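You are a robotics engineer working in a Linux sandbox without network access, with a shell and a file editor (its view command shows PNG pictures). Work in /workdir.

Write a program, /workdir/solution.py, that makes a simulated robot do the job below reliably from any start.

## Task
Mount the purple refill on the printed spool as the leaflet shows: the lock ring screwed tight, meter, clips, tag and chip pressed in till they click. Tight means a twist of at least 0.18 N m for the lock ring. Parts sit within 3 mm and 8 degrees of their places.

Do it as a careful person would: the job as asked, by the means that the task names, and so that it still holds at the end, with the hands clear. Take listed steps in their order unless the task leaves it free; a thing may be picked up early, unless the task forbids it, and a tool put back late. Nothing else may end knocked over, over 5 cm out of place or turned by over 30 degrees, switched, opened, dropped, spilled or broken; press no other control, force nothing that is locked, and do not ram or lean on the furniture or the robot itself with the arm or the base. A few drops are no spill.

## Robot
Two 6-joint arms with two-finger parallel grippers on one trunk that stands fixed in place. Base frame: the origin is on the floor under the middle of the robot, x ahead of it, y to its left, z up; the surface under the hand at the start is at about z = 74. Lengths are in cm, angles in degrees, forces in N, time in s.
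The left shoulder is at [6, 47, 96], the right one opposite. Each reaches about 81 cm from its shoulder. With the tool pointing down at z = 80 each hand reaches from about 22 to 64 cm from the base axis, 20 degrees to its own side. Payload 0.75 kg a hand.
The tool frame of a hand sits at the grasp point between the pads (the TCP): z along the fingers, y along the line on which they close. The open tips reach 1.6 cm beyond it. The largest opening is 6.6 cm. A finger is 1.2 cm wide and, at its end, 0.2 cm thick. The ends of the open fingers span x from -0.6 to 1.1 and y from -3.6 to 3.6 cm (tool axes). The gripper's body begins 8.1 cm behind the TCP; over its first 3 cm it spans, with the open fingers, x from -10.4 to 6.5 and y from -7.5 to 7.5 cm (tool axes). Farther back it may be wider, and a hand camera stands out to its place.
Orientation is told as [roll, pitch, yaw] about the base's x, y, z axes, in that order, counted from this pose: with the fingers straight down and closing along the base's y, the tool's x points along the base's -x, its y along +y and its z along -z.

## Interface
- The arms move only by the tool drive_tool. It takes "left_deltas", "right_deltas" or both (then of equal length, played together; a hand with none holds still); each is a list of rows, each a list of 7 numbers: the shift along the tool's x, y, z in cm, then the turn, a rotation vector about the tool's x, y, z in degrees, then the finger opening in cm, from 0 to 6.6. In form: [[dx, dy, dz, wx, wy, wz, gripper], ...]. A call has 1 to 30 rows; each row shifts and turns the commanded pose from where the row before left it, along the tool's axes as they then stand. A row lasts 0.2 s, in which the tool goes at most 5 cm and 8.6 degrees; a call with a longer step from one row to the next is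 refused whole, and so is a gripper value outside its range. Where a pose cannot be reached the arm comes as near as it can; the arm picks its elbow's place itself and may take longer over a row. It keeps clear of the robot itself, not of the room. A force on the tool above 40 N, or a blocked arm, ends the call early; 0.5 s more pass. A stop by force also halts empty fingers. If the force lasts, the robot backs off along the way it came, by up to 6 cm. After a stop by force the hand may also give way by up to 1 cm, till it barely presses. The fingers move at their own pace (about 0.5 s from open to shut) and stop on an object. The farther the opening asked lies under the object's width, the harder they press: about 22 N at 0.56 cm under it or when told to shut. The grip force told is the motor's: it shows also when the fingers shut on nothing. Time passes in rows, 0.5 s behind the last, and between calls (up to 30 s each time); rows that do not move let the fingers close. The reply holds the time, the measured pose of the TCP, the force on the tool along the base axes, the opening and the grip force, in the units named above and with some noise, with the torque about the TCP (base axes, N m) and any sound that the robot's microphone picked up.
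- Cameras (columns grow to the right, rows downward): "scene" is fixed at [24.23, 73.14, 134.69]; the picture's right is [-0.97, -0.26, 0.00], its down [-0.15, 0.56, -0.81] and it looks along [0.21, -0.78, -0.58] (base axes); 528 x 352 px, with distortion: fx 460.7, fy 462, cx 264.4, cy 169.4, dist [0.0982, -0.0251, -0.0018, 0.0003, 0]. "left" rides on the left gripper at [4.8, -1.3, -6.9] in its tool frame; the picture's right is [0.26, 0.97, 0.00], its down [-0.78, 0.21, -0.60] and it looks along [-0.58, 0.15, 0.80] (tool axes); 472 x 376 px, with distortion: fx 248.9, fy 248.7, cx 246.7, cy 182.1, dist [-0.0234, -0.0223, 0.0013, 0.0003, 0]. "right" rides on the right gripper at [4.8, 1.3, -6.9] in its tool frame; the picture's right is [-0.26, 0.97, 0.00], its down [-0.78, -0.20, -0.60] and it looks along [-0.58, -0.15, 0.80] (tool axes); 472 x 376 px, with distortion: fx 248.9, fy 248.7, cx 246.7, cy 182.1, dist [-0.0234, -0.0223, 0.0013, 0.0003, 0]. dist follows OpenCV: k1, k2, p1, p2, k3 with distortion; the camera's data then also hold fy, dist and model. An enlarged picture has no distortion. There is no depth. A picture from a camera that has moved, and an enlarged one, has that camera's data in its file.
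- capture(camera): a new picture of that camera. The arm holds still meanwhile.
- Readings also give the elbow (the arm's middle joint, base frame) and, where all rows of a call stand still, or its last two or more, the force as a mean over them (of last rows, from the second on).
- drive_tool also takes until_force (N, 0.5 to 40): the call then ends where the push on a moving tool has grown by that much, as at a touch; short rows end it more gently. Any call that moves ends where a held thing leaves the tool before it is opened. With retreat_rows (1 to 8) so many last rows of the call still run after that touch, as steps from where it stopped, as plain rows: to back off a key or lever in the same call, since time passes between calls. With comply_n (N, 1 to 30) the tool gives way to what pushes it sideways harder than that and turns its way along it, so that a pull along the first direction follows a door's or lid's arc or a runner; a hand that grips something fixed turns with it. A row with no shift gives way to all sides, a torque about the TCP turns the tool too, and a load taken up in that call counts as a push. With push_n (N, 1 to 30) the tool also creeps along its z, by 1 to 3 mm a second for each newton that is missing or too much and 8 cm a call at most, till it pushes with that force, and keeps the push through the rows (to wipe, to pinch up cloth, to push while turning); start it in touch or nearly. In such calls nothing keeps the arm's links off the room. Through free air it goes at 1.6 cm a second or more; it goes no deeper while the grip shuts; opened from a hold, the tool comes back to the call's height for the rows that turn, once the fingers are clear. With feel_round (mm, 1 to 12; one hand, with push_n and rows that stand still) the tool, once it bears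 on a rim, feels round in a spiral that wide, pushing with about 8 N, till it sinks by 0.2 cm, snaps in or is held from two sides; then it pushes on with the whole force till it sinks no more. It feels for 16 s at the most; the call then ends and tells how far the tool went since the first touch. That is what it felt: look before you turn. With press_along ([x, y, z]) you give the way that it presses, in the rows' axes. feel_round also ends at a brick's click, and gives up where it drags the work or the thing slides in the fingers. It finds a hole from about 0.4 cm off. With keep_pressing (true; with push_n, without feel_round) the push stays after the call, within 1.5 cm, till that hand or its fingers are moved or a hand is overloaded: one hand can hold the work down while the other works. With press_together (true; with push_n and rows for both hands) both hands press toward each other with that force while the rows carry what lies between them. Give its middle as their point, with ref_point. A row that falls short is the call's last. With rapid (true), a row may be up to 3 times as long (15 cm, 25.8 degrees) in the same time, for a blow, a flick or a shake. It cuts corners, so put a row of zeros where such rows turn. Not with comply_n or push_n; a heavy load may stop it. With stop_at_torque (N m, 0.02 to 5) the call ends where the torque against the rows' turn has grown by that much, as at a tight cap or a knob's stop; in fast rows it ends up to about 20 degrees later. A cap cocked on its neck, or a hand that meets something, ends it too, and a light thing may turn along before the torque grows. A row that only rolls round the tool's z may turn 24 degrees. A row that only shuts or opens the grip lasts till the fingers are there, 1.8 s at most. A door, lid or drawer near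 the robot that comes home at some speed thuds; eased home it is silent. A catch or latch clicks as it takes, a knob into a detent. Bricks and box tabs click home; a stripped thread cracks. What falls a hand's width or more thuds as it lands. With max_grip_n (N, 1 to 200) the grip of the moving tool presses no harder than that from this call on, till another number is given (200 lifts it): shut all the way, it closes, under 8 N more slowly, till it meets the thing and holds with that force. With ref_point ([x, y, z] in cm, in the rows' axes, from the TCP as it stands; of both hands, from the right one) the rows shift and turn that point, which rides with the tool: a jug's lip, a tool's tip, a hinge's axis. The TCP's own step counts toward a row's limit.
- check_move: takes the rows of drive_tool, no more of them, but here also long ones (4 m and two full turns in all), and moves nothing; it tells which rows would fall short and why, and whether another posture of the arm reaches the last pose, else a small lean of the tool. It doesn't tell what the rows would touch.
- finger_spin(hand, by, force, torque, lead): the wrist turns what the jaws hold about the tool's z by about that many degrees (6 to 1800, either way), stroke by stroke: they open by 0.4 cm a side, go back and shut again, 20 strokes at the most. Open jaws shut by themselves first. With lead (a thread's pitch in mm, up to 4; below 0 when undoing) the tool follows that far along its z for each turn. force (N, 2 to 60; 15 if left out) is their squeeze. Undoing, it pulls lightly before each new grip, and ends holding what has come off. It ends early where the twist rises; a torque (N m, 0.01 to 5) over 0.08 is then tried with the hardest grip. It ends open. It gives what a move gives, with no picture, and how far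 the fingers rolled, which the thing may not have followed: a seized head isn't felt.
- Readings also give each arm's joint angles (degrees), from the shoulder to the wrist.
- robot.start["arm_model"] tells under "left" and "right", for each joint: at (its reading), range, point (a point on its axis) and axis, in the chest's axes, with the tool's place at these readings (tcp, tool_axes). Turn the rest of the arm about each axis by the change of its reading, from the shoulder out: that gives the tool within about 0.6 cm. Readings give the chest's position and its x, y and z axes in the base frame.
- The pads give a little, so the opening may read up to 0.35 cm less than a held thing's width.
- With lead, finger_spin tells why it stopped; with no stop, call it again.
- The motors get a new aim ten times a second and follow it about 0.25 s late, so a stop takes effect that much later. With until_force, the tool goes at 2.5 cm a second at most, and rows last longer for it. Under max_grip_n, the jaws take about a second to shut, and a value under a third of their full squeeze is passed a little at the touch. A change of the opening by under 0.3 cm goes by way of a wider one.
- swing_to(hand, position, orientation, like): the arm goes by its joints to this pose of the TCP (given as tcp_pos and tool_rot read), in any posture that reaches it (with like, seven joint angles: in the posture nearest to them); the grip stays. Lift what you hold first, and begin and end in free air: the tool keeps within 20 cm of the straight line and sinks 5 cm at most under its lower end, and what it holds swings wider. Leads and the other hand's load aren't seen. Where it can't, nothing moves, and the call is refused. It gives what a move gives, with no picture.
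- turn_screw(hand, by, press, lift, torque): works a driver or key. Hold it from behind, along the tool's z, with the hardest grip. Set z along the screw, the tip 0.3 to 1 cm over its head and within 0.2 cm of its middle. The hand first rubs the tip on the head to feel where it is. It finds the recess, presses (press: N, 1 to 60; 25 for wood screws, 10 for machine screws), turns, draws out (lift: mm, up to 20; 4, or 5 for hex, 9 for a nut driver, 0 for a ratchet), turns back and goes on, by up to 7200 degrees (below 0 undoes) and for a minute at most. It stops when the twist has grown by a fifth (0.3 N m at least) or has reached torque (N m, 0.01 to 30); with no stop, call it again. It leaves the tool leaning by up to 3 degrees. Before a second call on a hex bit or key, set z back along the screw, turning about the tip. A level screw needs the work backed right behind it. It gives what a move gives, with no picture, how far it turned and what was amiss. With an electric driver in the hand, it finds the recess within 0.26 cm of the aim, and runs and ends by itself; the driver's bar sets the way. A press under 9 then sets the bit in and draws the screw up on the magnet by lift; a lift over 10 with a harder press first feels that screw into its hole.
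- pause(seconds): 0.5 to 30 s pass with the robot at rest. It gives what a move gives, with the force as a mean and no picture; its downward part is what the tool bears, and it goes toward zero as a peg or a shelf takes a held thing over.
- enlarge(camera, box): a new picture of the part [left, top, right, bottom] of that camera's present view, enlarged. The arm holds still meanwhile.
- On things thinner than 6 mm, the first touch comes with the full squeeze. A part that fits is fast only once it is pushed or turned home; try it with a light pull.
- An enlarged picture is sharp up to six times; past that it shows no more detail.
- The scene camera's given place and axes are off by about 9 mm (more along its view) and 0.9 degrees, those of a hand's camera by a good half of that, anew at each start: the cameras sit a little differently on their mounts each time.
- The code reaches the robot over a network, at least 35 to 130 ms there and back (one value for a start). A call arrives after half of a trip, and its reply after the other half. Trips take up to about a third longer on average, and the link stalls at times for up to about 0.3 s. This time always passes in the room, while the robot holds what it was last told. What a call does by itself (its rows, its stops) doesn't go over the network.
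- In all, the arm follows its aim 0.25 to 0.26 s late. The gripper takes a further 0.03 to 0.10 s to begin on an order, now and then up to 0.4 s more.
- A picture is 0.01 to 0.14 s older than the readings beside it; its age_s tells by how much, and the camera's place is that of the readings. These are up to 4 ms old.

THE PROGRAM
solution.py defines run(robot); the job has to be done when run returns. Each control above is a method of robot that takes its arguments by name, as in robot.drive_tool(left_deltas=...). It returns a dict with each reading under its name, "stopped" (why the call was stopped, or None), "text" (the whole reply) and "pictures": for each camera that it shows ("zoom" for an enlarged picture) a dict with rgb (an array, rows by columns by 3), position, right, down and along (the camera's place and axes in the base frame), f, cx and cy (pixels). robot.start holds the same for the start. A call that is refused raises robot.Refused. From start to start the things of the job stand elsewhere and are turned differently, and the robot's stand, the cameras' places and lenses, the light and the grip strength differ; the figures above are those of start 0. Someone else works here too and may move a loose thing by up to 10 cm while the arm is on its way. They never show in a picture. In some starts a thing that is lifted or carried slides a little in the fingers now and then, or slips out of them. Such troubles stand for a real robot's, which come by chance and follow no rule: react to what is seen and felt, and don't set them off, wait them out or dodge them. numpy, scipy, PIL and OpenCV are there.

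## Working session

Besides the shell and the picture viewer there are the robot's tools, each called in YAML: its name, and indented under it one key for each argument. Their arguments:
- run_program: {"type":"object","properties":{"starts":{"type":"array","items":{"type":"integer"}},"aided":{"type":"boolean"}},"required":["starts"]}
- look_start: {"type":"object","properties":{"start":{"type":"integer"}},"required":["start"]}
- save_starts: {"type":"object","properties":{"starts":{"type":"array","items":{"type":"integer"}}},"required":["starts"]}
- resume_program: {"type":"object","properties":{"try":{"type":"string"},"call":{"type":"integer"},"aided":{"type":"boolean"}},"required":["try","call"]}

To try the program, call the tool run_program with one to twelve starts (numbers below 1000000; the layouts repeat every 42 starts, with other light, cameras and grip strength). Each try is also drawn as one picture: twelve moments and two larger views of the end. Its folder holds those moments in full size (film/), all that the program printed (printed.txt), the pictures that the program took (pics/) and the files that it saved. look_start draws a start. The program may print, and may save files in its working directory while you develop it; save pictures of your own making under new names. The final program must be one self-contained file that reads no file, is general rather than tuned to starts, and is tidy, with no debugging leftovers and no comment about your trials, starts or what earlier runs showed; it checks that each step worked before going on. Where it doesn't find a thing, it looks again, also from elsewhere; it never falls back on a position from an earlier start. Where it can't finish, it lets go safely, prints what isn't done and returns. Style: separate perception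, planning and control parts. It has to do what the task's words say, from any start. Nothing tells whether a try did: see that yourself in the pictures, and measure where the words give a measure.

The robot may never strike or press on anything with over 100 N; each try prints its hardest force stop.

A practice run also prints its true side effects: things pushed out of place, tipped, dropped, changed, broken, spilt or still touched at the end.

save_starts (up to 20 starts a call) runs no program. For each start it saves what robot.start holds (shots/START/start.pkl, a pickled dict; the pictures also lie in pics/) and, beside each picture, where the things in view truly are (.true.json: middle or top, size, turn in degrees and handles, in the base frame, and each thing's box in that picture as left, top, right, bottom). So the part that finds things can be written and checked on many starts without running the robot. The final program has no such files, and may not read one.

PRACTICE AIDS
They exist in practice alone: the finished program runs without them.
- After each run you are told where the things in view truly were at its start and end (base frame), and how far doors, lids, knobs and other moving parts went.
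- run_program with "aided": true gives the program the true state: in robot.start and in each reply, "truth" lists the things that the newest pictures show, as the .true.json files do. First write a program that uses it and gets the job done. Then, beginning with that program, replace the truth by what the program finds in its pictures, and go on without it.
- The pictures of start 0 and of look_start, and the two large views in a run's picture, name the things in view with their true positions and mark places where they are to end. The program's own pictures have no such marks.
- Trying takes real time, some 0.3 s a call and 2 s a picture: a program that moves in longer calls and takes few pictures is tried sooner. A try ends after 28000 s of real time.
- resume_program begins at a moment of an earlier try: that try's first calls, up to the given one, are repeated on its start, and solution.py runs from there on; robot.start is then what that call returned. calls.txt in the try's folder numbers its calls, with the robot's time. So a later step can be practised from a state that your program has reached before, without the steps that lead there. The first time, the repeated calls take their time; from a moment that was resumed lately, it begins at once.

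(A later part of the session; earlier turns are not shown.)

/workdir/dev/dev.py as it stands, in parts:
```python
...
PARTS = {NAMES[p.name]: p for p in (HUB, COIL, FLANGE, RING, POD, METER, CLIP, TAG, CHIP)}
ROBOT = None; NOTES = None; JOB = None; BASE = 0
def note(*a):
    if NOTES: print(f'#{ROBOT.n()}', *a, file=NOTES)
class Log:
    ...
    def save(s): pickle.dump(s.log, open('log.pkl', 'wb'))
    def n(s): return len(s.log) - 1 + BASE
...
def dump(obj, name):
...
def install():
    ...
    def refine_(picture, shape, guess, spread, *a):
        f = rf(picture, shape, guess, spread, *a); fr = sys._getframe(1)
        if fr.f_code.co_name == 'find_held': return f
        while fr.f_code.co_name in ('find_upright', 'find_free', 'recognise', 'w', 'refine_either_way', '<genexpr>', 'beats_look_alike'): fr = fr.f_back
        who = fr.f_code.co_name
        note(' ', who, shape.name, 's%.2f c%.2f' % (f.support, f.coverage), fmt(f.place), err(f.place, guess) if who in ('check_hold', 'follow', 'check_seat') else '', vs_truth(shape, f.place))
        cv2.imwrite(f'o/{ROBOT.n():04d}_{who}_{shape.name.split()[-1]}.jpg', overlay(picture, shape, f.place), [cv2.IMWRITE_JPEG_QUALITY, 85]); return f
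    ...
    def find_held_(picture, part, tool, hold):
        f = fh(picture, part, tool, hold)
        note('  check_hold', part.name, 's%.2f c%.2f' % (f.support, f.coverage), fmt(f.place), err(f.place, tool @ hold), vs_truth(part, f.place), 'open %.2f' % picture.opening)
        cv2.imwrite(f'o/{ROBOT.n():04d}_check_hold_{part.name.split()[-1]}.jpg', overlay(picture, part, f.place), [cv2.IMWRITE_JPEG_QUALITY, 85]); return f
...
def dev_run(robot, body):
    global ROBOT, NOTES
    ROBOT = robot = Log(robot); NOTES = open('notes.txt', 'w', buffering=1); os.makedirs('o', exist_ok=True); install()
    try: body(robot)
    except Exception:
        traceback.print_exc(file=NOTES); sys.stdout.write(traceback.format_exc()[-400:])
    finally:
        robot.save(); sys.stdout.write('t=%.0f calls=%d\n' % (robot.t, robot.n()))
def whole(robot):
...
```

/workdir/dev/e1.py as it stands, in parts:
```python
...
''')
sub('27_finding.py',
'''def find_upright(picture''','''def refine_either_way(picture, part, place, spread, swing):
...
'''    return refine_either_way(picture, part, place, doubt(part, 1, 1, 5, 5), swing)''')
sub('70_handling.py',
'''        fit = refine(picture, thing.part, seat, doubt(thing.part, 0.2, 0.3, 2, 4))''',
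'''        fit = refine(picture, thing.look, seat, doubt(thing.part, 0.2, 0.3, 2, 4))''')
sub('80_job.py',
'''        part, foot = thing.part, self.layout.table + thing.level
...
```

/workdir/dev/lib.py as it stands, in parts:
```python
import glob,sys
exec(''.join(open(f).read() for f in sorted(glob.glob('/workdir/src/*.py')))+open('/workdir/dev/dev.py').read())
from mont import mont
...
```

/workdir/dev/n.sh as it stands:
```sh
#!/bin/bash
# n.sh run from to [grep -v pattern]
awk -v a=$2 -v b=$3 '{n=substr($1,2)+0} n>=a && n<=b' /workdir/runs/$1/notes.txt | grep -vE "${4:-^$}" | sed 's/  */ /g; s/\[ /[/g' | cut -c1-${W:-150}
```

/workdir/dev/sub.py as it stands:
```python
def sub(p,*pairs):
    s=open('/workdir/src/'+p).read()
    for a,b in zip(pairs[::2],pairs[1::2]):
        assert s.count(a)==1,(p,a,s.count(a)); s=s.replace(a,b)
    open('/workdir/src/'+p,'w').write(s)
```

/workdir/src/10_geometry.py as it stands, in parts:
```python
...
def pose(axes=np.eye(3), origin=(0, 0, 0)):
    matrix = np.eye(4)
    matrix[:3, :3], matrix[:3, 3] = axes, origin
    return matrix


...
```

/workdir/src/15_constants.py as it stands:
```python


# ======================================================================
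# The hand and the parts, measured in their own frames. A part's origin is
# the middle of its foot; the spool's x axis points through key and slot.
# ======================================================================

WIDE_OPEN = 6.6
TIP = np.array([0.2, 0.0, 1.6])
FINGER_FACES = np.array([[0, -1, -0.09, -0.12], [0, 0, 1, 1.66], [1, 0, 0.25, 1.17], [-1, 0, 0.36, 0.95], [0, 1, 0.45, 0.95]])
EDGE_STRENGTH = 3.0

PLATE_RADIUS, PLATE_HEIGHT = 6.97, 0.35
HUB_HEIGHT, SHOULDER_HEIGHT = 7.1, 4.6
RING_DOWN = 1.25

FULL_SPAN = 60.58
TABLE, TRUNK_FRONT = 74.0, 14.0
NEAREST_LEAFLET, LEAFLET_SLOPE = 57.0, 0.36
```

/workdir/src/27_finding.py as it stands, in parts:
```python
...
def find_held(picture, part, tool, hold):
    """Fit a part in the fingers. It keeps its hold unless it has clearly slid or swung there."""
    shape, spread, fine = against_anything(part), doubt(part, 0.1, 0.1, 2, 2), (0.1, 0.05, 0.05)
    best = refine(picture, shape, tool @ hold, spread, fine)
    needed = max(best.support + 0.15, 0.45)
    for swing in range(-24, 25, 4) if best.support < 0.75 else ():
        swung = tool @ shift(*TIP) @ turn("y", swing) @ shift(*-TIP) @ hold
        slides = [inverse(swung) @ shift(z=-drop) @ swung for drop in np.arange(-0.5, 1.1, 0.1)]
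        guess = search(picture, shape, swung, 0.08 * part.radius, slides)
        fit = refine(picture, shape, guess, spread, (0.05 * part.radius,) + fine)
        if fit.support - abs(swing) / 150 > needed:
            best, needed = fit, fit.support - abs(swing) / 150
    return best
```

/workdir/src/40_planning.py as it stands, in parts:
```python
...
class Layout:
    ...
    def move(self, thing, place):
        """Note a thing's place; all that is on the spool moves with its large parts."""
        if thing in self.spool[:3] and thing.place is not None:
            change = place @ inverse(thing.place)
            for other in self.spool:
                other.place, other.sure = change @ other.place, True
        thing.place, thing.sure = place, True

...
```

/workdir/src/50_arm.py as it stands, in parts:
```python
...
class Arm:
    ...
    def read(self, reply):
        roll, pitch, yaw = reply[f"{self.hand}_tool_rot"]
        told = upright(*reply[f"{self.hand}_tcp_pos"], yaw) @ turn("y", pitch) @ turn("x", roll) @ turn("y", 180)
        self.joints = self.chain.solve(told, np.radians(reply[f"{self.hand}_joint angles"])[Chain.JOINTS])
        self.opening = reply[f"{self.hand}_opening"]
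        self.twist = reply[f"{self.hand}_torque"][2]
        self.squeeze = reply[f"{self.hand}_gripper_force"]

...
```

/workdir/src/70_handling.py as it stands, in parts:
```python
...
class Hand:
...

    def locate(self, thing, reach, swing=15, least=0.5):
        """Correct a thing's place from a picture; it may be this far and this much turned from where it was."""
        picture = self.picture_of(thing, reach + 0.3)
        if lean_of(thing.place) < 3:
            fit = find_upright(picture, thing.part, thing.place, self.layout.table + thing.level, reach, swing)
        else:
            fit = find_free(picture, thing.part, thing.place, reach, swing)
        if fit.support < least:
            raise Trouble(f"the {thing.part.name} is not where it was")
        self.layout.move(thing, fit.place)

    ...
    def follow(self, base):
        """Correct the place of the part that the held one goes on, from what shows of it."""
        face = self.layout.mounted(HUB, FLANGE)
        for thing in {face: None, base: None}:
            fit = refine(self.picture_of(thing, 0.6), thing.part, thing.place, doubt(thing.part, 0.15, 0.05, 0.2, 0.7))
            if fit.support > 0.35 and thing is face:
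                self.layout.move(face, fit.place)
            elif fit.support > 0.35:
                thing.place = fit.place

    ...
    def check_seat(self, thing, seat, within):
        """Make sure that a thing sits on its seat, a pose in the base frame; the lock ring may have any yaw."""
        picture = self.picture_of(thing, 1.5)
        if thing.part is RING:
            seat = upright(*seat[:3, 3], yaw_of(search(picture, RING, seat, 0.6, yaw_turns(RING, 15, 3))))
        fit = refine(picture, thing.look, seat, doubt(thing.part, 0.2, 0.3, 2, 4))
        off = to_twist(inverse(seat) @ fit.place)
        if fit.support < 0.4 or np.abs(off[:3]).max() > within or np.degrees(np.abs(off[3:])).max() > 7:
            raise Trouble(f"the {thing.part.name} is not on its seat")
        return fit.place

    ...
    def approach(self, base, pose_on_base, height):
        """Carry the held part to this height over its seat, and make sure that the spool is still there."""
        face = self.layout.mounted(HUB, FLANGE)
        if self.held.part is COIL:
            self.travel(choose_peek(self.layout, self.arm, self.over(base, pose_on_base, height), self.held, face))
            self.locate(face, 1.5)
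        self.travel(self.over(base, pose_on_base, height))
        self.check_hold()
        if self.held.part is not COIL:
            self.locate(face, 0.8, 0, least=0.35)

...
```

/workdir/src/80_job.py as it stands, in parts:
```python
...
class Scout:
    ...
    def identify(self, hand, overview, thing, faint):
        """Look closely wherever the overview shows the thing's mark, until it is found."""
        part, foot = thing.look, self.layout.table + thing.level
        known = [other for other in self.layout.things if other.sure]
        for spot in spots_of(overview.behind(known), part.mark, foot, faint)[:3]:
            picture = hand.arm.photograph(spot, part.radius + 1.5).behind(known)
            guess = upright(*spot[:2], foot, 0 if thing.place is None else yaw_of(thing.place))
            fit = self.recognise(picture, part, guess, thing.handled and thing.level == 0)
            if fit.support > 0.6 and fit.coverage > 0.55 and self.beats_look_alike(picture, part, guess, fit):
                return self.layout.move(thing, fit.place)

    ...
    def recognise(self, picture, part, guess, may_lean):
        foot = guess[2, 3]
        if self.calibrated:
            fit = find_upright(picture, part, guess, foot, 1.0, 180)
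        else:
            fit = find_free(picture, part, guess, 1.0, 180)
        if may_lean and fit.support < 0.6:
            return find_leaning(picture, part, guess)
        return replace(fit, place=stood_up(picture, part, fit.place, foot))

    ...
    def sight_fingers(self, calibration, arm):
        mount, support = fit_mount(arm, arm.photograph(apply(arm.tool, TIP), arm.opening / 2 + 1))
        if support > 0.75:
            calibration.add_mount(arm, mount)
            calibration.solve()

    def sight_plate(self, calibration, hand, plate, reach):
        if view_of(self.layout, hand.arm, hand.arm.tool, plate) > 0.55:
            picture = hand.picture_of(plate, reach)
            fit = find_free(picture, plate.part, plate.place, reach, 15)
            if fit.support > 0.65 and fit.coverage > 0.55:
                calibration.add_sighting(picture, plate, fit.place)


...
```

```bash
cd /workdir/dev && python - <<'E'
from sub import sub
sub('15_constants.py','''EDGE_STRENGTH = 3.0
''','''
# The least step in colour that counts as an edge, and the share of a shape's edges that
# a picture has to bear out to tell a part, to confirm that it is there, and to correct its pose.
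EDGE_STRENGTH = 3.0
TELLING, CONFIRMING, USABLE = 0.72, 0.6, 0.45
''')
sub('27_finding.py','''    needed = max(best.support + 0.15, 0.45)
    for swing in range(-24, 25, 4) if best.support < 0.75 else ():''','''    needed = max(best.support + 0.12, CONFIRMING)
    for swing in range(-24, 25, 4) if best.support < 0.85 else ():''')
sub('70_handling.py','swing=15, least=0.5)','swing=15, least=CONFIRMING)',
'''            if fit.support > 0.35 and thing is face:
                self.layout.move(face, fit.place)
            elif fit.support > 0.35:''','''            if fit.support > USABLE and thing is face:
                self.layout.move(face, fit.place)
            elif fit.support > USABLE:''',
'''        if fit.support > 0.35:
            thing.place, self.hold''','''        if fit.support > USABLE:
            thing.place, self.hold''',
'if fit.support < 0.4 or','if fit.support < USABLE or',
'least=0.35','least=USABLE')
sub('80_job.py','if fit.support > 0.6 and fit.coverage','if fit.support > TELLING and fit.coverage',
'if may_lean and fit.support < 0.6:','if may_lean and fit.support < TELLING:',
'if support > 0.75:','if support > TELLING:',
'if fit.support > 0.65 and fit.coverage','if fit.support > TELLING and fit.coverage')
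E
grep -h "fit_mount" ../runs/029*/notes.txt | awk '{print $4}' | sort | uniq -c | tr '\n' ' '; grep -h "sight_plate" ../runs/029*/notes.txt | awk '{print $4}' | sort | uniq -c | tr '\n' ' '
python - <<'E'
import re
s=open('/workdir/dev/dev.py').read()
s=s.replace("        note(' ', who, shape.name,","        REC.append((ROBOT.n(), who, shape.name, guess, spread, a, picture.in_the_way, picture.fingers, picture.camera, f.place, f.support, f.coverage))\n        note(' ', who, shape.name,")
s=s.replace("        note('  check_hold', part.name,","        REC.append((ROBOT.n(), 'check_hold', part.name, tool, hold, (), [], picture.fingers, picture.camera, f.place, f.support, f.coverage))\n        note('  check_hold', part.name,")
s=s.replace("ROBOT = None;","REC = []; ROBOT = None;").replace("robot.save(); sys","robot.save(); pickle.dump(REC, open('rec.pkl', 'wb')); sys")
open('/workdir/dev/dev.py','w').write(s)
E
cd /workdir && dev/build.sh dev/dev.py dev/all.py; df -h /workdir | tail -1
```

```text
      1 s0.69       1 s0.76       1 s0.78       1 s0.79       1 s0.81       1 s0.82       4 s0.85       6 s0.86       3 s0.88       7 s0.89       6 s0.90       4 s0.91       6 s0.93       5 s0.94      12 s0.95      19 s0.96       9 s0.97       5 s0.99       4 s1.00       1 s0.64       2 s0.65       1 s0.67       1 s0.68       1 s0.69       1 s0.70       1 s0.71       3 s0.72       4 s0.73       4 s0.74       5 s0.75      10 s0.76       7 s0.77      12 s0.78      11 s0.79      10 s0.80      11 s0.81      20 s0.82      17 s0.83      15 s0.84      16 s0.85      12 s0.86      17 s0.87      19 s0.88      13 s0.89      14 s0.90       8 s0.91       3 s0.92       5 s0.93       3 s0.94       1 s0.95 /dev/vda        252G  5.5G   76G   7% /
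```

run_program:
  starts: [12,17,20,6,21,22,23,24,25,26]
  aided: true

```text
start 12: the program ran to its end; ended at 1066 s after 787 calls; force stops 0; side effects: none; picture: runs/030_start12/film.png
truly, at the start (base frame, cm): spool hub middle [51.7, 5.7, 77.5], turned -4.0 degrees; refill coil middle [48.8, 21.9, 76.1], turned -96.0 degrees; spool flange middle [35.7, -25.1, 74.6], turned 85.0 degrees; desiccant pod middle [30.0, 4.2, 76.8], turned -7.0 degrees; lock ring middle [38.5, 1.1, 74.6], turned -119.0 degrees; humidity meter middle [37.6, 19.9, 74.8], turned -42.0 degrees; filament clip middle [53.6, -22.6, 74.6], turned 106.0 degrees; filament clip middle [28.2, 28.7, 74.6], turned -4.0 degrees; material tag middle [38.0, 8.9, 74.6], turned -63.0 degrees; colour chip middle [33.7, -14.2, 74.6], turned 50.0 degrees; blue pulley middle [42.0, 33.0, 74.8], turned 90.0 degrees; brown mailer right inner wall middle [37.3, 42.9, 74.1], turned to -0.0 degrees (shut 90.0, open 0.0); folded blue t-shirt middle [60.0, -44.8, 77.1], turned -89.0 degrees; folded blue t-shirt middle [60.8, -44.3, 75.0], turned -91.0 degrees; brown mailer right wall top middle [37.3, 46.2, 74.1], turned to -0.0 degrees (shut 90.0, open 0.0)
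truly, at the end (base frame, cm): spool hub middle [36.5, -4.6, 77.5], turned 18.0 degrees; refill coil middle [36.5, -4.7, 76.5], turned -121.0 degrees; spool flange middle [36.5, -4.6, 79.2], turned 18.0 degrees; desiccant pod middle [36.5, -4.6, 77.2], turned -49.0 degrees; lock ring middle [36.5, -4.6, 80.4], turned -92.0 degrees; humidity meter middle [36.5, -4.6, 81.2], turned 17.0 degrees; filament clip middle [42.5, -2.6, 79.7], turned 17.0 degrees; filament clip middle [30.5, -6.5, 79.7], turned -163.0 degrees; material tag middle [37.9, -8.9, 79.6], turned 17.0 degrees; colour chip middle [35.1, -0.2, 79.6], turned 108.0 degrees; brown mailer right inner wall middle [37.3, 42.9, 74.1], turned to -0.0 degrees (shut 90.0, open 0.0); brown mailer right wall top middle [37.3, 46.2, 74.1], turned to -0.0 degrees (shut 90.0, open 0.0); brown mailer right front ear middle [29.2, 50.8, 74.1], turned to -0.0 degrees (shut 90.0, open 0.0); blue pulley middle [42.0, 33.0, 74.8], turned 90.0 degrees; brown mailer right outer wall middle [37.3, 49.6, 74.1], turned to -0.0 degrees (shut 90.0, open 0.0); brown mailer right back ear middle [45.3, 50.8, 74.1], turned to 0.0 degrees (shut 90.0, open 0.0)
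truly, parts that move: brown mailer right inner wall turns from 90 (shut) to 0 (open) degrees: -0 at the start, -0 to -0 on the way, -0 at the end; brown mailer right wall top turns from 90 (shut) to 0 (open) degrees: -0 at the start, -0 to -0 on the way, -0 at the end; brown mailer right outer wall turns from 90 (shut) to 0 (open) degrees: -0 at the start, -0 to -0 on the way, -0 at the end; brown mailer right back ear turns from 90 (shut) to 0 (open) degrees: 0 at the start, 0 to 0 on the way, 0 at the end; brown mailer right front ear turns from 90 (shut) to 0 (open) degrees: -0 at the start, -0 to -0 on the way, -0 at the end; brown mailer right lid wing turns from 90 (shut) to 0 (open) degrees: 0 at the start, 0 to 0 on the way, 0 at the end
#198 Trouble with the hub: the lock ring is not where it was.
#787 The refill is mounted.
t=1066 calls=787

start 17: the program ran to its end; ended at 749 s after 554 calls; force stops 0; side effects: none; picture: runs/030_start17/film.png
truly, at the start (base frame, cm): spool hub middle [51.6, 17.1, 77.5], turned 178.0 degrees; refill coil middle [49.8, 34.5, 76.1], turned -76.0 degrees; spool flange middle [54.4, 0.1, 74.6], turned -12.0 degrees; desiccant pod middle [34.1, 26.6, 76.8], turned 101.0 degrees; lock ring middle [36.2, -2.6, 74.6], turned -89.0 degrees; humidity meter middle [36.5, 18.5, 74.8], turned 111.0 degrees; filament clip middle [29.2, 0.2, 74.6], turned 106.0 degrees; filament clip middle [25.7, 7.9, 74.6], turned 22.0 degrees; material tag middle [41.8, 20.6, 74.6], turned 88.0 degrees; colour chip middle [26.1, 19.2, 74.6], turned -5.0 degrees
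truly, at the end (base frame, cm): spool hub middle [50.9, 17.6, 77.5], turned -48.0 degrees; refill coil middle [50.9, 17.6, 76.5], turned -19.0 degrees; spool flange middle [50.9, 17.6, 79.2], turned -48.0 degrees; desiccant pod middle [50.9, 17.6, 77.2], turned 98.0 degrees; lock ring middle [50.9, 17.6, 80.4], turned 63.0 degrees; humidity meter middle [50.9, 17.6, 81.2], turned 131.0 degrees; filament clip middle [55.1, 12.9, 79.7], turned 130.0 degrees; filament clip middle [46.8, 22.3, 79.7], turned -49.0 degrees; material tag middle [47.5, 14.6, 79.6], turned 131.0 degrees; colour chip middle [54.4, 20.7, 79.6], turned 132.0 degrees; blue pulley middle [42.0, 48.0, 74.8], turned 90.0 degrees; brown mailer right inner wall middle [37.3, 57.9, 74.1], turned to -0.0 degrees (shut 90.0, open 0.0); brown mailer right wall top middle [37.3, 61.2, 74.1], turned to -0.0 degrees (shut 90.0, open 0.0); brown mailer right front ear middle [29.2, 65.8, 74.1], turned to -0.0 degrees (shut 90.0, open 0.0); brown mailer right outer wall middle [37.3, 64.6, 74.1], turned to -0.0 degrees (shut 90.0, open 0.0); folded blue t-shirt middle [60.0, -29.8, 77.1], turned -89.0 degrees
truly, parts that move: brown mailer right inner wall turns from 90 (shut) to 0 (open) degrees: -0 at the start, -0 to -0 on the way, -0 at the end; brown mailer right wall top turns from 90 (shut) to 0 (open) degrees: -0 at the start, -0 to -0 on the way, -0 at the end; brown mailer right lid wing turns from 90 (shut) to 0 (open) degrees: 0 at the start, 0 to 0 on the way, 0 at the end; brown mailer right outer wall turns from 90 (shut) to 0 (open) degrees: -0 at the start, -0 to -0 on the way, -0 at the end; brown mailer right back ear turns from 90 (shut) to 0 (open) degrees: 0 at the start, 0 to 0 on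 the way, 0 at the end; brown mailer right front ear turns from 90 (shut) to 0 (open) degrees: -0 at the start, -0 to -0 on the way, -0 at the end
#554 The refill is mounted.
t=748 calls=554

start 20: the program ran to its end; ended at 889 s after 647 calls; force stops 0; side effects: none; picture: runs/030_start20/film.png
truly, at the start (base frame, cm): spool hub middle [50.5, 10.7, 77.5], turned 174.0 degrees; refill coil middle [35.0, 9.9, 76.1], turned 97.0 degrees; spool flange middle [55.9, -15.1, 74.6], turned -94.0 degrees; desiccant pod middle [39.3, 39.7, 76.8], turned -168.0 degrees; lock ring middle [37.5, -7.9, 74.6], turned -128.0 degrees; humidity meter middle [41.6, 30.8, 74.8], turned 1.0 degrees; filament clip middle [59.7, -4.1, 74.6], turned -127.0 degrees; filament clip middle [45.6, -2.6, 74.6], turned -142.0 degrees; material tag middle [62.0, 13.6, 74.6], turned -21.0 degrees; colour chip middle [37.0, -17.7, 74.6], turned 73.0 degrees; blue pulley middle [47.0, 38.0, 74.8], turned 90.0 degrees
truly, at the end (base frame, cm): spool hub middle [48.3, 21.9, 77.5], turned -70.0 degrees; refill coil middle [48.3, 21.9, 76.5], turned -137.0 degrees; spool flange middle [48.3, 21.9, 79.2], turned -70.0 degrees; desiccant pod middle [48.4, 21.9, 77.2], turned 167.0 degrees; lock ring middle [48.3, 21.9, 80.4], turned -3.0 degrees; humidity meter middle [48.3, 21.9, 81.2], turned -70.0 degrees; filament clip middle [46.1, 27.9, 79.7], turned -70.0 degrees; filament clip middle [50.4, 16.0, 79.7], turned -70.0 degrees; material tag middle [62.0, 13.6, 74.6], turned -21.0 degrees; colour chip middle [37.0, -17.7, 74.6], turned 73.0 degrees; brown mailer right inner wall middle [42.3, 47.9, 74.1], turned to -0.0 degrees (shut 90.0, open 0.0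); blue pulley middle [47.0, 38.0, 74.8], turned 90.0 degrees; brown mailer right front ear middle [34.2, 55.8, 74.1], turned to -0.0 degrees (shut 90.0, open 0.0); brown mailer right wall top middle [42.3, 51.2, 74.1], turned to -0.0 degrees (shut 90.0, open 0.0); brown mailer right outer wall middle [42.3, 54.6, 74.1], turned to -0.0 degrees (shut 90.0, open 0.0); brown mailer right back ear middle [50.3, 55.8, 74.1], turned to 0.0 degrees (shut 90.0, open 0.0)
truly, parts that move: brown mailer right inner wall turns from 90 (shut) to 0 (open) degrees: -0 at the start, -0 to -0 on the way, -0 at the end; brown mailer right wall top turns from 90 (shut) to 0 (open) degrees: -0 at the start, -0 to -0 on the way, -0 at the end; brown mailer right outer wall turns from 90 (shut) to 0 (open) degrees: -0 at the start, -0 to -0 on the way, -0 at the end; brown mailer right front ear turns from 90 (shut) to 0 (open) degrees: -0 at the start, -0 to -0 on the way, -0 at the end; brown mailer right back ear turns from 90 (shut) to 0 (open) degrees: 0 at the start, 0 to 0 on the way, 0 at the end
#550 Trouble with the tag: there is no way to take the tag.
#571 Trouble with the tag: there is no way to take the tag.
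#590 Trouble with the tag: there is no way to take the tag.
#609 Trouble with the tag: there is no way to take the tag.
#628 Trouble with the tag: there is no way to take the tag.
#646 Trouble with the tag: there is no way to take the tag.
#647 Not done: the tag, the chip.
t=889 calls=647

start 6: the program ran to its end; ended at 791 s after 602 calls; force stops 0; side effects: none; picture: runs/030_start6/film.png
truly, at the start (base frame, cm): spool hub middle [51.4, 11.8, 77.5], turned -84.0 degrees; refill coil middle [48.7, 30.4, 76.1], turned 139.0 degrees; spool flange middle [49.5, -8.9, 74.6], turned -134.0 degrees; desiccant pod middle [31.0, 19.7, 76.8], turned 84.0 degrees; lock ring middle [30.4, 12.6, 74.6], turned -99.0 degrees; humidity meter middle [29.8, 33.8, 74.8], turned -127.0 degrees; filament clip middle [39.8, 5.7, 74.6], turned 156.0 degrees; filament clip middle [25.8, 19.7, 74.6], turned 156.0 degrees; material tag middle [32.6, 2.2, 74.6], turned -30.0 degrees; colour chip middle [32.2, -11.8, 74.6], turned -14.0 degrees; blue pulley middle [42.0, 43.0, 74.8], turned 90.0 degrees; folded blue t-shirt middle [60.0, -34.8, 77.1], turned -89.0 degrees
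truly, at the end (base frame, cm): spool hub middle [43.4, 15.8, 77.5], turned -78.0 degrees; refill coil middle [43.5, 15.7, 76.5], turned 122.0 degrees; spool flange middle [43.4, 15.8, 79.2], turned -78.0 degrees; desiccant pod middle [43.3, 15.9, 77.2], turned 67.0 degrees; lock ring middle [43.4, 15.8, 80.4], turned -118.0 degrees; humidity meter middle [43.4, 15.8, 81.2], turned -78.0 degrees; filament clip middle [44.8, 9.6, 79.7], turned 102.0 degrees; filament clip middle [42.1, 22.0, 79.7], turned 101.0 degrees; material tag middle [39.0, 14.8, 79.6], turned 102.0 degrees; colour chip middle [47.9, 16.8, 79.6], turned 102.0 degrees; blue pulley middle [42.0, 43.0, 74.8], turned 90.0 degrees; brown mailer right inner wall middle [37.3, 52.9, 74.1], turned to -0.0 degrees (shut 90.0, open 0.0); brown mailer right wall top middle [37.3, 56.2, 74.1], turned to -0.0 degrees (shut 90.0, open 0.0); brown mailer right front ear middle [29.2, 60.8, 74.1], turned to -0.0 degrees (shut 90.0, open 0.0); brown mailer right outer wall middle [37.3, 59.6, 74.1], turned to -0.0 degrees (shut 90.0, open 0.0); brown mailer right back ear middle [45.4, 60.8, 74.1], turned to 0.0 degrees (shut 90.0, open 0.0)
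truly, parts that move: brown mailer right inner wall turns from 90 (shut) to 0 (open) degrees: -0 at the start, -0 to -0 on the way, -0 at the end; brown mailer right wall top turns from 90 (shut) to 0 (open) degrees: -0 at the start, -0 to -0 on the way, -0 at the end; brown mailer right back ear turns from 90 (shut) to 0 (open) degrees: 0 at the start, 0 to 0 on the way, 0 at the end; brown mailer right outer wall turns from 90 (shut) to 0 (open) degrees: -0 at the start, -0 to -0 on the way, -0 at the end; brown mailer right front ear turns from 90 (shut) to 0 (open) degrees: -0 at the start, -0 to -0 on the way, -0 at the end
#86 Trouble with the hub: the hub is not where it was.
#602 The refill is mounted.
t=791 calls=602

start 21: the program ran to its end; ended at 837 s after 603 calls; force stops 0; side effects: none; picture: runs/030_start21/film.png
truly, at the start (base frame, cm): spool hub middle [48.6, 0.5, 77.5], turned 95.0 degrees; refill coil middle [50.3, 21.5, 76.1], turned -177.0 degrees; spool flange middle [45.2, -17.7, 74.6], turned 94.0 degrees; desiccant pod middle [40.1, 17.9, 76.8], turned 62.0 degrees; lock ring middle [31.0, -3.2, 74.6], turned -83.0 degrees; humidity meter middle [29.6, 23.7, 74.8], turned -178.0 degrees; filament clip middle [40.2, 11.6, 74.6], turned -177.0 degrees; filament clip middle [38.2, 24.8, 74.6], turned -123.0 degrees; material tag middle [33.2, 8.0, 74.6], turned -74.0 degrees; colour chip middle [25.4, -2.8, 74.6], turned -95.0 degrees; blue pulley middle [42.0, 33.0, 74.8], turned 90.0 degrees; brown mailer right inner wall middle [37.3, 42.9, 74.1], turned to -0.0 degrees (shut 90.0, open 0.0); brown mailer right wall top middle [37.3, 46.2, 74.1], turned to -0.0 degrees (shut 90.0, open 0.0); brown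 mailer right outer wall middle [37.3, 49.6, 74.1], turned to -0.0 degrees (shut 90.0, open 0.0); leaflet middle [75.1, 10.7, 87.3], turned -85.0 degrees; brown mailer right front ear middle [29.2, 50.8, 74.1], turned to -0.0 degrees (shut 90.0, open 0.0)
truly, at the end (base frame, cm): spool hub middle [34.4, -3.7, 77.5], turned 3.0 degrees; refill coil middle [34.4, -3.8, 76.5], turned 21.0 degrees; spool flange middle [34.4, -3.7, 79.2], turned 3.0 degrees; desiccant pod middle [34.5, -3.8, 77.2], turned 49.0 degrees; lock ring middle [34.4, -3.7, 80.4], turned -154.0 degrees; humidity meter middle [34.4, -3.7, 81.2], turned -178.0 degrees; filament clip middle [40.7, -3.4, 79.7], turned -178.0 degrees; filament clip middle [28.1, -4.0, 79.7], turned -178.0 degrees; material tag middle [34.6, -8.3, 79.6], turned 3.0 degrees; colour chip middle [34.2, 0.9, 79.6], turned -177.0 degrees; brown mailer right inner wall middle [37.3, 42.9, 74.1], turned to -0.0 degrees (shut 90.0, open 0.0); brown mailer right wall top middle [37.3, 46.2, 74.1], turned to -0.0 degrees (shut 90.0, open 0.0); brown mailer right front ear middle [29.2, 50.8, 74.1], turned to -0.0 degrees (shut 90.0, open 0.0); blue pulley middle [42.0, 33.0, 74.8], turned 90.0 degrees; brown mailer right outer wall middle [37.3, 49.6, 74.1], turned to -0.0 degrees (shut 90.0, open 0.0); brown mailer right back ear middle [45.4, 50.8, 74.1], turned to 0.0 degrees (shut 90.0, open 0.0)
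truly, parts that move: brown mailer right inner wall turns from 90 (shut) to 0 (open) degrees: -0 at the start, -0 to -0 on the way, -0 at the end; brown mailer right wall top turns from 90 (shut) to 0 (open) degrees: -0 at the start, -0 to -0 on the way, -0 at the end; brown mailer right outer wall turns from 90 (shut) to 0 (open) degrees: -0 at the start, -0 to -0 on the way, -0 at the end; brown mailer right front ear turns from 90 (shut) to 0 (open) degrees: -0 at the start, -0 to -0 on the way, -0 at the end; brown mailer right back ear turns from 90 (shut) to 0 (open) degrees: 0 at the start, 0 to 0 on the way, 0 at the end
#603 The refill is mounted.
t=837 calls=603

start 22: the program ran to its end; ended at 800 s after 572 calls; force stops 0; side effects: none; picture: runs/030_start22/film.png
truly, at the start (base frame, cm): spool hub middle [49.4, 16.0, 77.5], turned -174.0 degrees; refill coil middle [52.2, 34.5, 76.1], turned -73.0 degrees; spool flange middle [48.1, -2.6, 74.6], turned -119.0 degrees; desiccant pod middle [31.1, 23.0, 76.8], turned 1.0 degrees; lock ring middle [28.9, 12.0, 74.6], turned -101.0 degrees; humidity meter middle [30.2, 47.4, 74.8], turned -44.0 degrees; filament clip middle [25.5, 34.7, 74.6], turned 99.0 degrees; filament clip middle [41.1, 37.5, 74.6], turned -134.0 degrees; material tag middle [34.1, -8.3, 74.6], turned -144.0 degrees; colour chip middle [33.2, -2.2, 74.6], turned -104.0 degrees; blue pulley middle [42.0, 48.0, 74.8], turned 90.0 degrees; brown mailer right inner wall middle [37.3, 57.9, 74.1], turned to -0.0 degrees (shut 90.0, open 0.0); brown mailer right wall top middle [37.3, 61.2, 74.1], turned to -0.0 degrees (shut 90.0, open 0.0); leaflet middle [73.3, 22.0, 87.3], turned -91.0 degrees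; brown mailer right outer wall middle [37.3, 64.6, 74.1], turned to -0.0 degrees (shut 90.0, open 0.0); brown mailer right back ear middle [45.4, 65.8, 74.1], turned to 0.0 degrees (shut 90.0, open 0.0)
truly, at the end (base frame, cm): spool hub middle [43.5, 22.1, 77.5], turned 20.0 degrees; refill coil middle [43.6, 22.1, 76.5], turned 143.0 degrees; spool flange middle [43.5, 22.1, 79.2], turned 20.0 degrees; desiccant pod middle [43.4, 22.2, 77.2], turned 36.0 degrees; lock ring middle [43.5, 22.1, 80.4], turned 147.0 degrees; humidity meter middle [43.5, 22.1, 81.2], turned 20.0 degrees; filament clip middle [37.6, 20.0, 79.7], turned 20.0 degrees; filament clip middle [49.4, 24.3, 79.7], turned -161.0 degrees; material tag middle [45.1, 17.8, 79.6], turned -160.0 degrees; colour chip middle [41.9, 26.4, 79.6], turned -70.0 degrees; blue pulley middle [42.0, 48.0, 74.8], turned 90.0 degrees; brown mailer right inner wall middle [37.3, 57.9, 74.1], turned to -0.0 degrees (shut 90.0, open 0.0); brown mailer right wall top middle [37.3, 61.2, 74.1], turned to -0.0 degrees (shut 90.0, open 0.0); brown mailer right front ear middle [29.2, 65.8, 74.1], turned to -0.0 degrees (shut 90.0, open 0.0); brown mailer right outer wall middle [37.3, 64.6, 74.1], turned to -0.0 degrees (shut 90.0, open 0.0); folded blue t-shirt middle [60.0, -29.8, 77.1], turned -89.0 degrees
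truly, parts that move: brown mailer right inner wall turns from 90 (shut) to 0 (open) degrees: -0 at the start, -0 to -0 on the way, -0 at the end; brown mailer right wall top turns from 90 (shut) to 0 (open) degrees: -0 at the start, -0 to -0 on the way, -0 at the end; brown mailer right outer wall turns from 90 (shut) to 0 (open) degrees: -0 at the start, -0 to -0 on the way, -0 at the end; brown mailer right back ear turns from 90 (shut) to 0 (open) degrees: 0 at the start, 0 to 0 on the way, 0 at the end; brown mailer right front ear turns from 90 (shut) to 0 (open) degrees: -0 at the start, -0 to -0 on the way, -0 at the end; brown mailer right lid wing turns from 90 (shut) to 0 (open) degrees: 0 at the start, 0 to 0 on the way, 0 at the end
#572 The refill is mounted.
t=800 calls=572

start 23: the program ran to its end; ended at 261 s after 270 calls; force stops 0; side effects: none; picture: runs/030_start23/film.png
truly, at the start (base frame, cm): spool hub middle [57.5, 15.1, 77.5], turned 83.0 degrees; refill coil middle [52.1, 37.9, 76.1], turned 94.0 degrees; spool flange middle [59.5, -4.0, 74.6], turned 115.0 degrees; desiccant pod middle [34.6, 24.6, 76.8], turned 103.0 degrees; lock ring middle [36.2, 4.8, 74.6], turned -85.0 degrees; humidity meter middle [36.6, 16.2, 74.8], turned 74.0 degrees; filament clip middle [44.3, 21.5, 74.6], turned -162.0 degrees; filament clip middle [43.2, 11.8, 74.6], turned -133.0 degrees; material tag middle [46.9, 16.0, 74.6], turned -49.0 degrees; colour chip middle [31.1, -7.8, 74.6], turned -110.0 degrees; blue pulley middle [47.0, 48.0, 74.8], turned 90.0 degrees; brown mailer right inner wall middle [42.3, 57.9, 74.1], turned to -0.0 degrees (shut 90.0, open 0.0); folded blue t-shirt middle [65.0, -29.8,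 77.1], turned -89.0 degrees; folded blue t-shirt middle [65.8, -29.3, 75.0], turned -91.0 degrees
truly, at the end (base frame, cm): spool hub middle [37.7, 34.8, 77.5], turned 60.0 degrees; refill coil middle [37.8, 34.7, 76.5], turned 79.0 degrees; spool flange middle [59.5, -4.0, 74.6], turned 115.0 degrees; desiccant pod middle [34.6, 24.6, 76.8], turned 103.0 degrees; lock ring middle [36.2, 4.8, 74.6], turned -85.0 degrees; humidity meter middle [36.6, 16.2, 74.8], turned 74.0 degrees; filament clip middle [44.3, 21.5, 74.6], turned -162.0 degrees; filament clip middle [43.2, 11.8, 74.6], turned -133.0 degrees; material tag middle [46.9, 16.0, 74.6], turned -49.0 degrees; colour chip middle [31.1, -7.8, 74.6], turned -110.0 degrees; blue pulley middle [47.0, 48.0, 74.8], turned 90.0 degrees; brown mailer right inner wall middle [42.3, 57.9, 74.1], turned to -0.0 degrees (shut 90.0, open 0.0); brown mailer right wall top middle [42.3, 61.2, 74.1], turned to -0.0 degrees (shut 90.0, open 0.0); brown mailer right front ear middle [34.2, 65.8, 74.1], turned to -0.0 degrees (shut 90.0, open 0.0); brown mailer right outer wall middle [42.3, 64.6, 74.1], turned to -0.0 degrees (shut 90.0, open 0.0); brown mailer right back ear middle [50.3, 65.8, 74.1], turned to 0.0 degrees (shut 90.0, open 0.0)
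truly, parts that move: brown mailer right inner wall turns from 90 (shut) to 0 (open) degrees: -0 at the start, -0 to -0 on the way, -0 at the end; brown mailer right wall top turns from 90 (shut) to 0 (open) degrees: -0 at the start, -0 to -0 on the way, -0 at the end; brown mailer right back ear turns from 90 (shut) to 0 (open) degrees: 0 at the start, 0 to 0 on the way, 0 at the end; brown mailer right outer wall turns from 90 (shut) to 0 (open) degrees: -0 at the start, -0 to -0 on the way, -0 at the end; brown mailer right front ear turns from 90 (shut) to 0 (open) degrees: -0 at the start, -0 to -0 on the way, -0 at the end
#91 Trouble with the hub: the hub is not where it was.
#168 Trouble with the flange: there is no way to take the flange.
#189 Trouble with the flange: there is no way to take the flange.
#209 Trouble with the flange: there is no way to take the flange.
#229 Trouble with the flange: there is no way to take the flange.
#249 Trouble with the flange: there is no way to take the flange.
#269 Trouble with the flange: there is no way to take the flange.
#270 Not done: the flange, the lock ring, screwing the lock ring tight, the pod, the meter, the clip, the clip, the tag, the chip.
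t=261 calls=270

start 24: the program ran to its end; ended at 1058 s after 735 calls; force stops 0; side effects: none; picture: runs/030_start24/film.png
truly, at the start (base frame, cm): spool hub middle [52.2, 6.5, 77.5], turned 5.0 degrees; refill coil middle [55.9, 24.2, 76.1], turned 90.0 degrees; spool flange middle [53.3, -18.1, 74.6], turned 178.0 degrees; desiccant pod middle [34.8, 20.6, 76.8], turned 53.0 degrees; lock ring middle [36.7, -3.7, 74.6], turned -69.0 degrees; humidity meter middle [34.7, 31.0, 74.8], turned 26.0 degrees; filament clip middle [49.0, -7.9, 74.6], turned 93.0 degrees; filament clip middle [33.9, 13.4, 74.6], turned -80.0 degrees; material tag middle [38.6, 9.0, 74.6], turned 42.0 degrees; colour chip middle [62.2, -2.5, 74.6], turned 84.0 degrees; blue pulley middle [47.0, 38.0, 74.8], turned 90.0 degrees
truly, at the end (base frame, cm): spool hub middle [35.4, -3.5, 77.5], turned 32.0 degrees; refill coil middle [35.4, -3.5, 76.5], turned 46.0 degrees; spool flange middle [35.4, -3.5, 79.2], turned 32.0 degrees; desiccant pod middle [35.3, -3.6, 77.2], turned 39.0 degrees; lock ring middle [35.4, -3.5, 80.4], turned -5.0 degrees; humidity meter middle [35.4, -3.5, 81.2], turned 31.0 degrees; filament clip middle [40.7, -0.2, 79.7], turned 33.0 degrees; filament clip middle [30.0, -6.8, 79.7], turned -149.0 degrees; material tag middle [37.8, -7.4, 79.6], turned 32.0 degrees; colour chip middle [62.2, -2.5, 74.6], turned 84.0 degrees; brown mailer right inner wall middle [42.3, 47.9, 74.1], turned to -0.0 degrees (shut 90.0, open 0.0); blue pulley middle [47.0, 38.0, 74.8], turned 90.0 degrees; brown mailer right front ear middle [34.2, 55.8, 74.1], turned to -0.0 degrees (shut 90.0, open 0.0); brown mailer right wall top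 middle [42.3, 51.2, 74.1], turned to -0.0 degrees (shut 90.0, open 0.0); brown mailer right outer wall middle [42.3, 54.6, 74.1], turned to -0.0 degrees (shut 90.0, open 0.0); brown mailer right back ear middle [50.4, 55.8, 74.1], turned to 0.0 degrees (shut 90.0, open 0.0)
truly, parts that move: brown mailer right inner wall turns from 90 (shut) to 0 (open) degrees: -0 at the start, -0 to -0 on the way, -0 at the end; brown mailer right wall top turns from 90 (shut) to 0 (open) degrees: -0 at the start, -0 to -0 on the way, -0 at the end; brown mailer right outer wall turns from 90 (shut) to 0 (open) degrees: -0 at the start, -0 to -0 on the way, -0 at the end; brown mailer right front ear turns from 90 (shut) to 0 (open) degrees: -0 at the start, -0 to -0 on the way, -0 at the end; brown mailer right back ear turns from 90 (shut) to 0 (open) degrees: 0 at the start, 0 to 0 on the way, 0 at the end; brown mailer right lid wing turns from 90 (shut) to 0 (open) degrees: 0 at the start, 0 to 0 on the way, 0 at the end; brown mailer front wall turns from 90 (shut) to 0 (open) degrees: 0 at the start, 0 to 0 on the way, 0 at the end
#650 Trouble with the chip: there is no way to take the chip.
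#667 Trouble with the chip: there is no way to take the chip.
#684 Trouble with the chip: there is no way to take the chip.
#701 Trouble with the chip: there is no way to take the chip.
#718 Trouble with the chip: there is no way to take the chip.
#734 Trouble with the chip: there is no way to take the chip.
#735 Not done: the chip.
t=1058 calls=735

start 25: the program ran to its end; ended at 834 s after 586 calls; force stops 0; side effects: none; picture: runs/030_start25/film.png
truly, at the start (base frame, cm): spool hub middle [57.7, 14.2, 77.5], turned -101.0 degrees; refill coil middle [61.0, 34.5, 76.1], turned -90.0 degrees; spool flange middle [52.8, -4.2, 74.6], turned 91.0 degrees; desiccant pod middle [42.2, 28.4, 76.8], turned -8.0 degrees; lock ring middle [40.7, 2.7, 74.6], turned -91.0 degrees; humidity meter middle [44.5, 42.8, 74.8], turned -6.0 degrees; filament clip middle [43.8, 22.1, 74.6], turned -141.0 degrees; filament clip middle [48.0, 31.5, 74.6], turned -90.0 degrees; material tag middle [43.4, 13.9, 74.6], turned 122.0 degrees; colour chip middle [38.7, -6.9, 74.6], turned 68.0 degrees; blue pulley middle [52.0, 48.0, 74.8], turned 90.0 degrees
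truly, at the end (base frame, cm): spool hub middle [54.4, 21.1, 77.5], turned 103.0 degrees; refill coil middle [54.3, 21.1, 76.5], turned 74.0 degrees; spool flange middle [54.4, 21.1, 79.2], turned 106.0 degrees; desiccant pod middle [54.2, 21.2, 77.2], turned -24.0 degrees; lock ring middle [54.4, 21.1, 80.4], turned 98.0 degrees; humidity meter middle [54.4, 21.1, 81.2], turned -75.0 degrees; filament clip middle [56.1, 15.0, 79.7], turned -75.0 degrees; filament clip middle [52.7, 27.1, 79.7], turned -74.0 degrees; material tag middle [58.8, 22.3, 79.7], turned 105.0 degrees; colour chip middle [49.9, 19.8, 79.7], turned 104.0 degrees; blue pulley middle [52.0, 48.0, 74.8], turned 90.0 degrees; brown mailer right inner wall middle [47.3, 57.9, 74.1], turned to -0.0 degrees (shut 90.0, open 0.0); brown mailer right front ear middle [39.2, 65.8, 74.1], turned to -0.0 degrees (shut 90.0, open 0.0); brown mailer right wall top middle [47.3, 61.2, 74.1], turned to -0.0 degrees (shut 90.0, open 0.0); brown mailer right outer wall middle [47.3, 64.6, 74.1], turned to -0.0 degrees (shut 90.0, open 0.0)
truly, parts that move: brown mailer right inner wall turns from 90 (shut) to 0 (open) degrees: -0 at the start, -0 to -0 on the way, -0 at the end; brown mailer right wall top turns from 90 (shut) to 0 (open) degrees: -0 at the start, -0 to -0 on the way, -0 at the end; brown mailer right outer wall turns from 90 (shut) to 0 (open) degrees: -0 at the start, -0 to -0 on the way, -0 at the end; brown mailer right back ear turns from 90 (shut) to 0 (open) degrees: 0 at the start, 0 to 0 on the way, 0 at the end; brown mailer right front ear turns from 90 (shut) to 0 (open) degrees: -0 at the start, -0 to -0 on the way, -0 at the end; brown mailer right lid wing turns from 90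 (shut) to 0 (open) degrees: 0 at the start, 0 to 0 on the way, 0 at the end
#586 The refill is mounted.
t=834 calls=586

start 26: the program ran to its end; ended at 1669 s after 1247 calls; force stops 0; side effects: none; picture: runs/030_start26/film.png
truly, at the start (base frame, cm): spool hub middle [52.7, 13.7, 77.5], turned 76.0 degrees; refill coil middle [50.8, 31.7, 76.1], turned -82.0 degrees; spool flange middle [51.8, -5.3, 74.6], turned 164.0 degrees; desiccant pod middle [31.5, 21.4, 76.8], turned -152.0 degrees; lock ring middle [30.1, 1.7, 74.6], turned -89.0 degrees; humidity meter middle [35.4, 34.8, 74.8], turned -80.0 degrees; filament clip middle [25.6, 38.0, 74.6], turned 52.0 degrees; filament clip middle [31.6, -5.2, 74.6], turned 115.0 degrees; material tag middle [33.7, 13.3, 74.6], turned -7.0 degrees; colour chip middle [40.1, 11.5, 74.6], turned 13.0 degrees; blue pulley middle [42.0, 43.0, 74.8], turned 90.0 degrees; brown mailer right inner wall middle [37.3, 52.9, 74.1], turned to -0.0 degrees (shut 90.0, open 0.0); brown mailer right wall top middle [37.3, 56.2, 74.1], turned to -0.0 degrees (shut 90.0, open 0.0)
truly, at the end (base frame, cm): spool hub middle [47.6, 17.5, 77.5], turned 90.0 degrees; refill coil middle [47.5, 17.6, 76.5], turned -100.0 degrees; spool flange middle [47.7, 16.3, 81.1], turned 94.0 degrees; desiccant pod middle [31.5, 21.4, 76.8], turned -152.0 degrees; lock ring middle [30.1, 1.7, 74.6], turned -89.0 degrees; humidity meter middle [35.4, 34.8, 74.8], turned -80.0 degrees; filament clip middle [25.6, 38.0, 74.6], turned 52.0 degrees; filament clip middle [31.6, -5.2, 74.6], turned 115.0 degrees; material tag middle [33.7, 13.3, 74.6], turned -7.0 degrees; colour chip middle [40.1, 11.5, 74.6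], turned 13.0 degrees; blue pulley middle [42.0, 43.0, 74.8], turned 90.0 degrees; brown mailer right inner wall middle [37.3, 52.9, 74.1], turned to -0.0 degrees (shut 90.0, open 0.0); brown mailer right wall top middle [37.3, 56.2, 74.1], turned to -0.0 degrees (shut 90.0, open 0.0); brown mailer right front ear middle [29.2, 60.8, 74.1], turned to -0.0 degrees (shut 90.0, open 0.0); brown mailer right outer wall middle [37.3, 59.6, 74.1], turned to -0.0 degrees (shut 90.0, open 0.0); brown mailer right back ear middle [45.3, 60.8, 74.1], turned to 0.0 degrees (shut 90.0, open 0.0)
truly, parts that move: brown mailer right inner wall turns from 90 (shut) to 0 (open) degrees: -0 at the start, -0 to -0 on the way, -0 at the end; brown mailer right wall top turns from 90 (shut) to 0 (open) degrees: -0 at the start, -0 to -0 on the way, -0 at the end; brown mailer right back ear turns from 90 (shut) to 0 (open) degrees: 0 at the start, 0 to 0 on the way, 0 at the end; brown mailer right lid wing turns from 90 (shut) to 0 (open) degrees: 0 at the start, 0 to 0 on the way, 0 at the end; brown mailer right outer wall turns from 90 (shut) to 0 (open) degrees: -0 at the start, -0 to -0 on the way, -0 at the end; brown mailer right front ear turns from 90 (shut) to 0 (open) degrees: -0 at the start, -0 to -0 on the way, -0 at the end
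#121 Trouble with the coil: the coil is not where it was.
#227 Trouble with the flange: the flange is not on its seat.
#432 Trouble with the flange: the coil is nowhere to be seen.
#635 Trouble with the flange: the coil is nowhere to be seen.
#838 Trouble with the flange: the coil is nowhere to be seen.
#1040 Trouble with the flange: the coil is nowhere to be seen.
#1246 Trouble with the flange: the coil is nowhere to be seen.
#1247 Not done: the flange, the lock ring, screwing the lock ring tight, the pod, the meter, the clip, the clip, the tag, the chip.
t=1668 calls=1247
```

```bash
cd /workdir && W=230 dev/n.sh 030_start20 520 552 | tail -22; echo; W=230 dev/n.sh 030_start23 155 170;  echo; W=230 dev/n.sh 030_start24 630 652 | tail; ls runs/030_start2{0,3,4}/*.pkl | tr '\n' ' '
```

```text
#520 locate clip s0.94 c1.00 (39.29 6.11 74.04 y31.6 l0.2) T[0.19 0.31 0.04 y1 tilt0]
#522 descend [0.08 0.05 -0.09]
#523 grab opening 1.13/1.20
#524 check_hold clip s0.92 c0.67 (39.36 6.17 74.07 y32.0 l0.3) [-0.01 0.01 0.03 -0.1 0.06 0.43] T[0.16 0.27 0.07 y0 tilt0] open 1.13
#526 check_hold clip s0.94 c0.67 (39.24 6.32 75.77 y32.0 l0.6) [-0.01 0. 0.01 0.03 -0.04 -0. ] T[0.15 0.32 0.07 y0 tilt0] open 1.13
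#532 check_hold clip s0.88 c0.67 (46.03 28.53 81.25 y111.0 l0.2) [0. -0.01 0. -0.23 -0.42 0.07] T[-0.07 0.43 0.05 y0 tilt0] open 1.13
#533 locate flange s0.78 c0.27 (48.23 22.40 78.68 y-69.5 l0.2) T[-0.07 0.50 0.08 y1 tilt0]
#535 descend [-0.04 0.01 0.02]
#536 check_hold clip s0.90 c0.67 (45.99 28.30 80.29 y110.2 l0.3) [0. 0. -0.01 0.02 0.09 0.01] T[-0.01 0.50 -0.01 y0 tilt1] open 1.13
#537 follow flange s0.76 c0.23 (48.26 22.43 78.66 y-69.5 l0.2) [0.03 0.04 -0.03 0.01 0. -0.06] T[-0.04 0.54 0.06 y0 tilt0]
#540 descend [0.2 0.18 0.2 ]
#542 lower 0.00 -> 0.08 [0.05 -0.04 -0.02 -0.01 -0.11] F[-0.2 0.5 3.8]
#543 !! drive_tool ['heard: snap']
#543 lean 6 J6 48 Tz 0.03 z 80.96 F[2.1 -0.5 10.8]
#544 press_in True
#549 locate flange s0.91 c0.54 (48.27 22.40 78.68 y-69.4 l0.2) T[-0.03 0.50 0.08 y1 tilt0]
#550 check_seat clip s0.92 c0.67 (46.08 28.33 78.90 y110.8 l0.4) [0.02 0.04 -0.15 -0.16 -0.02 0.17] T[-0.02 0.44 -0.10 y1 tilt0]
#550 PRINT Done: the clip.
#550 STEP the tag t=779
#550 survey 
#550 PRINT Trouble with the tag: there is no way to take the tag.
#550 survey 

#156 descend [0. -0.02 -0.21]
#157 check_hold coil s0.84 c0.49 (38.12 35.00 81.54 y-14.8 l0.3) [-0. -0.01 -0. -0.07 0.04 -0. ] T[0.42 0.21 0.04 y0 tilt1] open 3.16
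#158 follow hub s0.46 c0.14 (38.22 34.95 73.97 y60.0 l0.2) [0.11 -0.06 0.02 0.04 0.03 -0.1 ] T[0.53 0.05 -0.03 y0 tilt0]
#159 descend [-0.05 -0.01 -0. ]
#160 lower 6.20 -> 6.13 [0.05 -0.03 -0.14 -0.06 -0.14] F[0.8 -1.1 -0.8]
#163 lower 3.80 -> 3.80 [-0.07 -0.09 -0.2 -0.14 0.06] F[0.6 -0.4 -1.6]
#163 slide_on True
#167 locate hub s0.90 c0.42 (38.10 34.96 74.02 y61.3 l0.3) T[0.42 0.15 0.02 y1 tilt0]
#168 check_seat coil s0.87 c0.64 (38.13 34.81 74.33 y-13.7 l0.7) [0.03 -0.15 -0.04 -0.06 0.4 0. ] T[0.37 0.11 -0.07 y0 tilt0]
#168 PRINT Done: the coil.
#168 STEP the flange t=189
#168 survey 
#168 PRINT Trouble with the flange: there is no way to take the flange.
#168 survey 

#644 !! drive_tool ['heard: snap']
#644 lower 0.00 -> 0.02 [-0. 0.02 -0.11 -0.02 -0.07] F[-0.5 1.1 -0.2]
#644 press_in True
#649 locate flange s0.93 c0.59 (35.05 -4.06 78.66 y31.2 l0.0) T[-0.35 -0.56 0.06 y-1 tilt0]
#650 check_seat tag s0.97 c0.83 (37.49 -8.04 79.22 y31.4 l0.4) [0.07 -0.07 0.14 -0.01 -0.43 0.22] T[-0.32 -0.64 0.22 y-1 tilt0]
#650 PRINT Done: the tag.
#650 STEP the chip t=953
#650 survey 
#650 PRINT Trouble with the chip: there is no way to take the chip.
#650 survey 
runs/030_start20/log.pkl runs/030_start20/rec.pkl runs/030_start20/st_0.pkl runs/030_start20/st_119.pkl runs/030_start20/st_160.pkl runs/030_start20/st_224.pkl runs/030_start20/st_261.pkl runs/030_start20/st_375.pkl runs/030_start20/st_411.pkl runs/030_start20/st_445.pkl runs/030_start20/st_485.pkl runs/030_start20/st_550.pkl runs/030_start20/st_646.pkl runs/030_start20/st_67.pkl runs/030_start23/log.pkl runs/030_start23/rec.pkl runs/030_start23/st_0.pkl runs/030_start23/st_132.pkl runs/030_start23/st_168.pkl runs/030_start23/st_269.pkl runs/030_start23/st_56.pkl runs/030_start24/log.pkl runs/030_start24/rec.pkl runs/030_start24/st_0.pkl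 runs/030_start24/st_101.pkl runs/030_start24/st_210.pkl runs/030_start24/st_248.pkl runs/030_start24/st_288.pkl runs/030_start24/st_323.pkl runs/030_start24/st_458.pkl runs/030_start24/st_498.pkl runs/030_start24/st_535.pkl runs/030_start24/st_574.pkl runs/030_start24/st_613.pkl runs/030_start24/st_650.pkl runs/030_start24/st_734.pkl 
```

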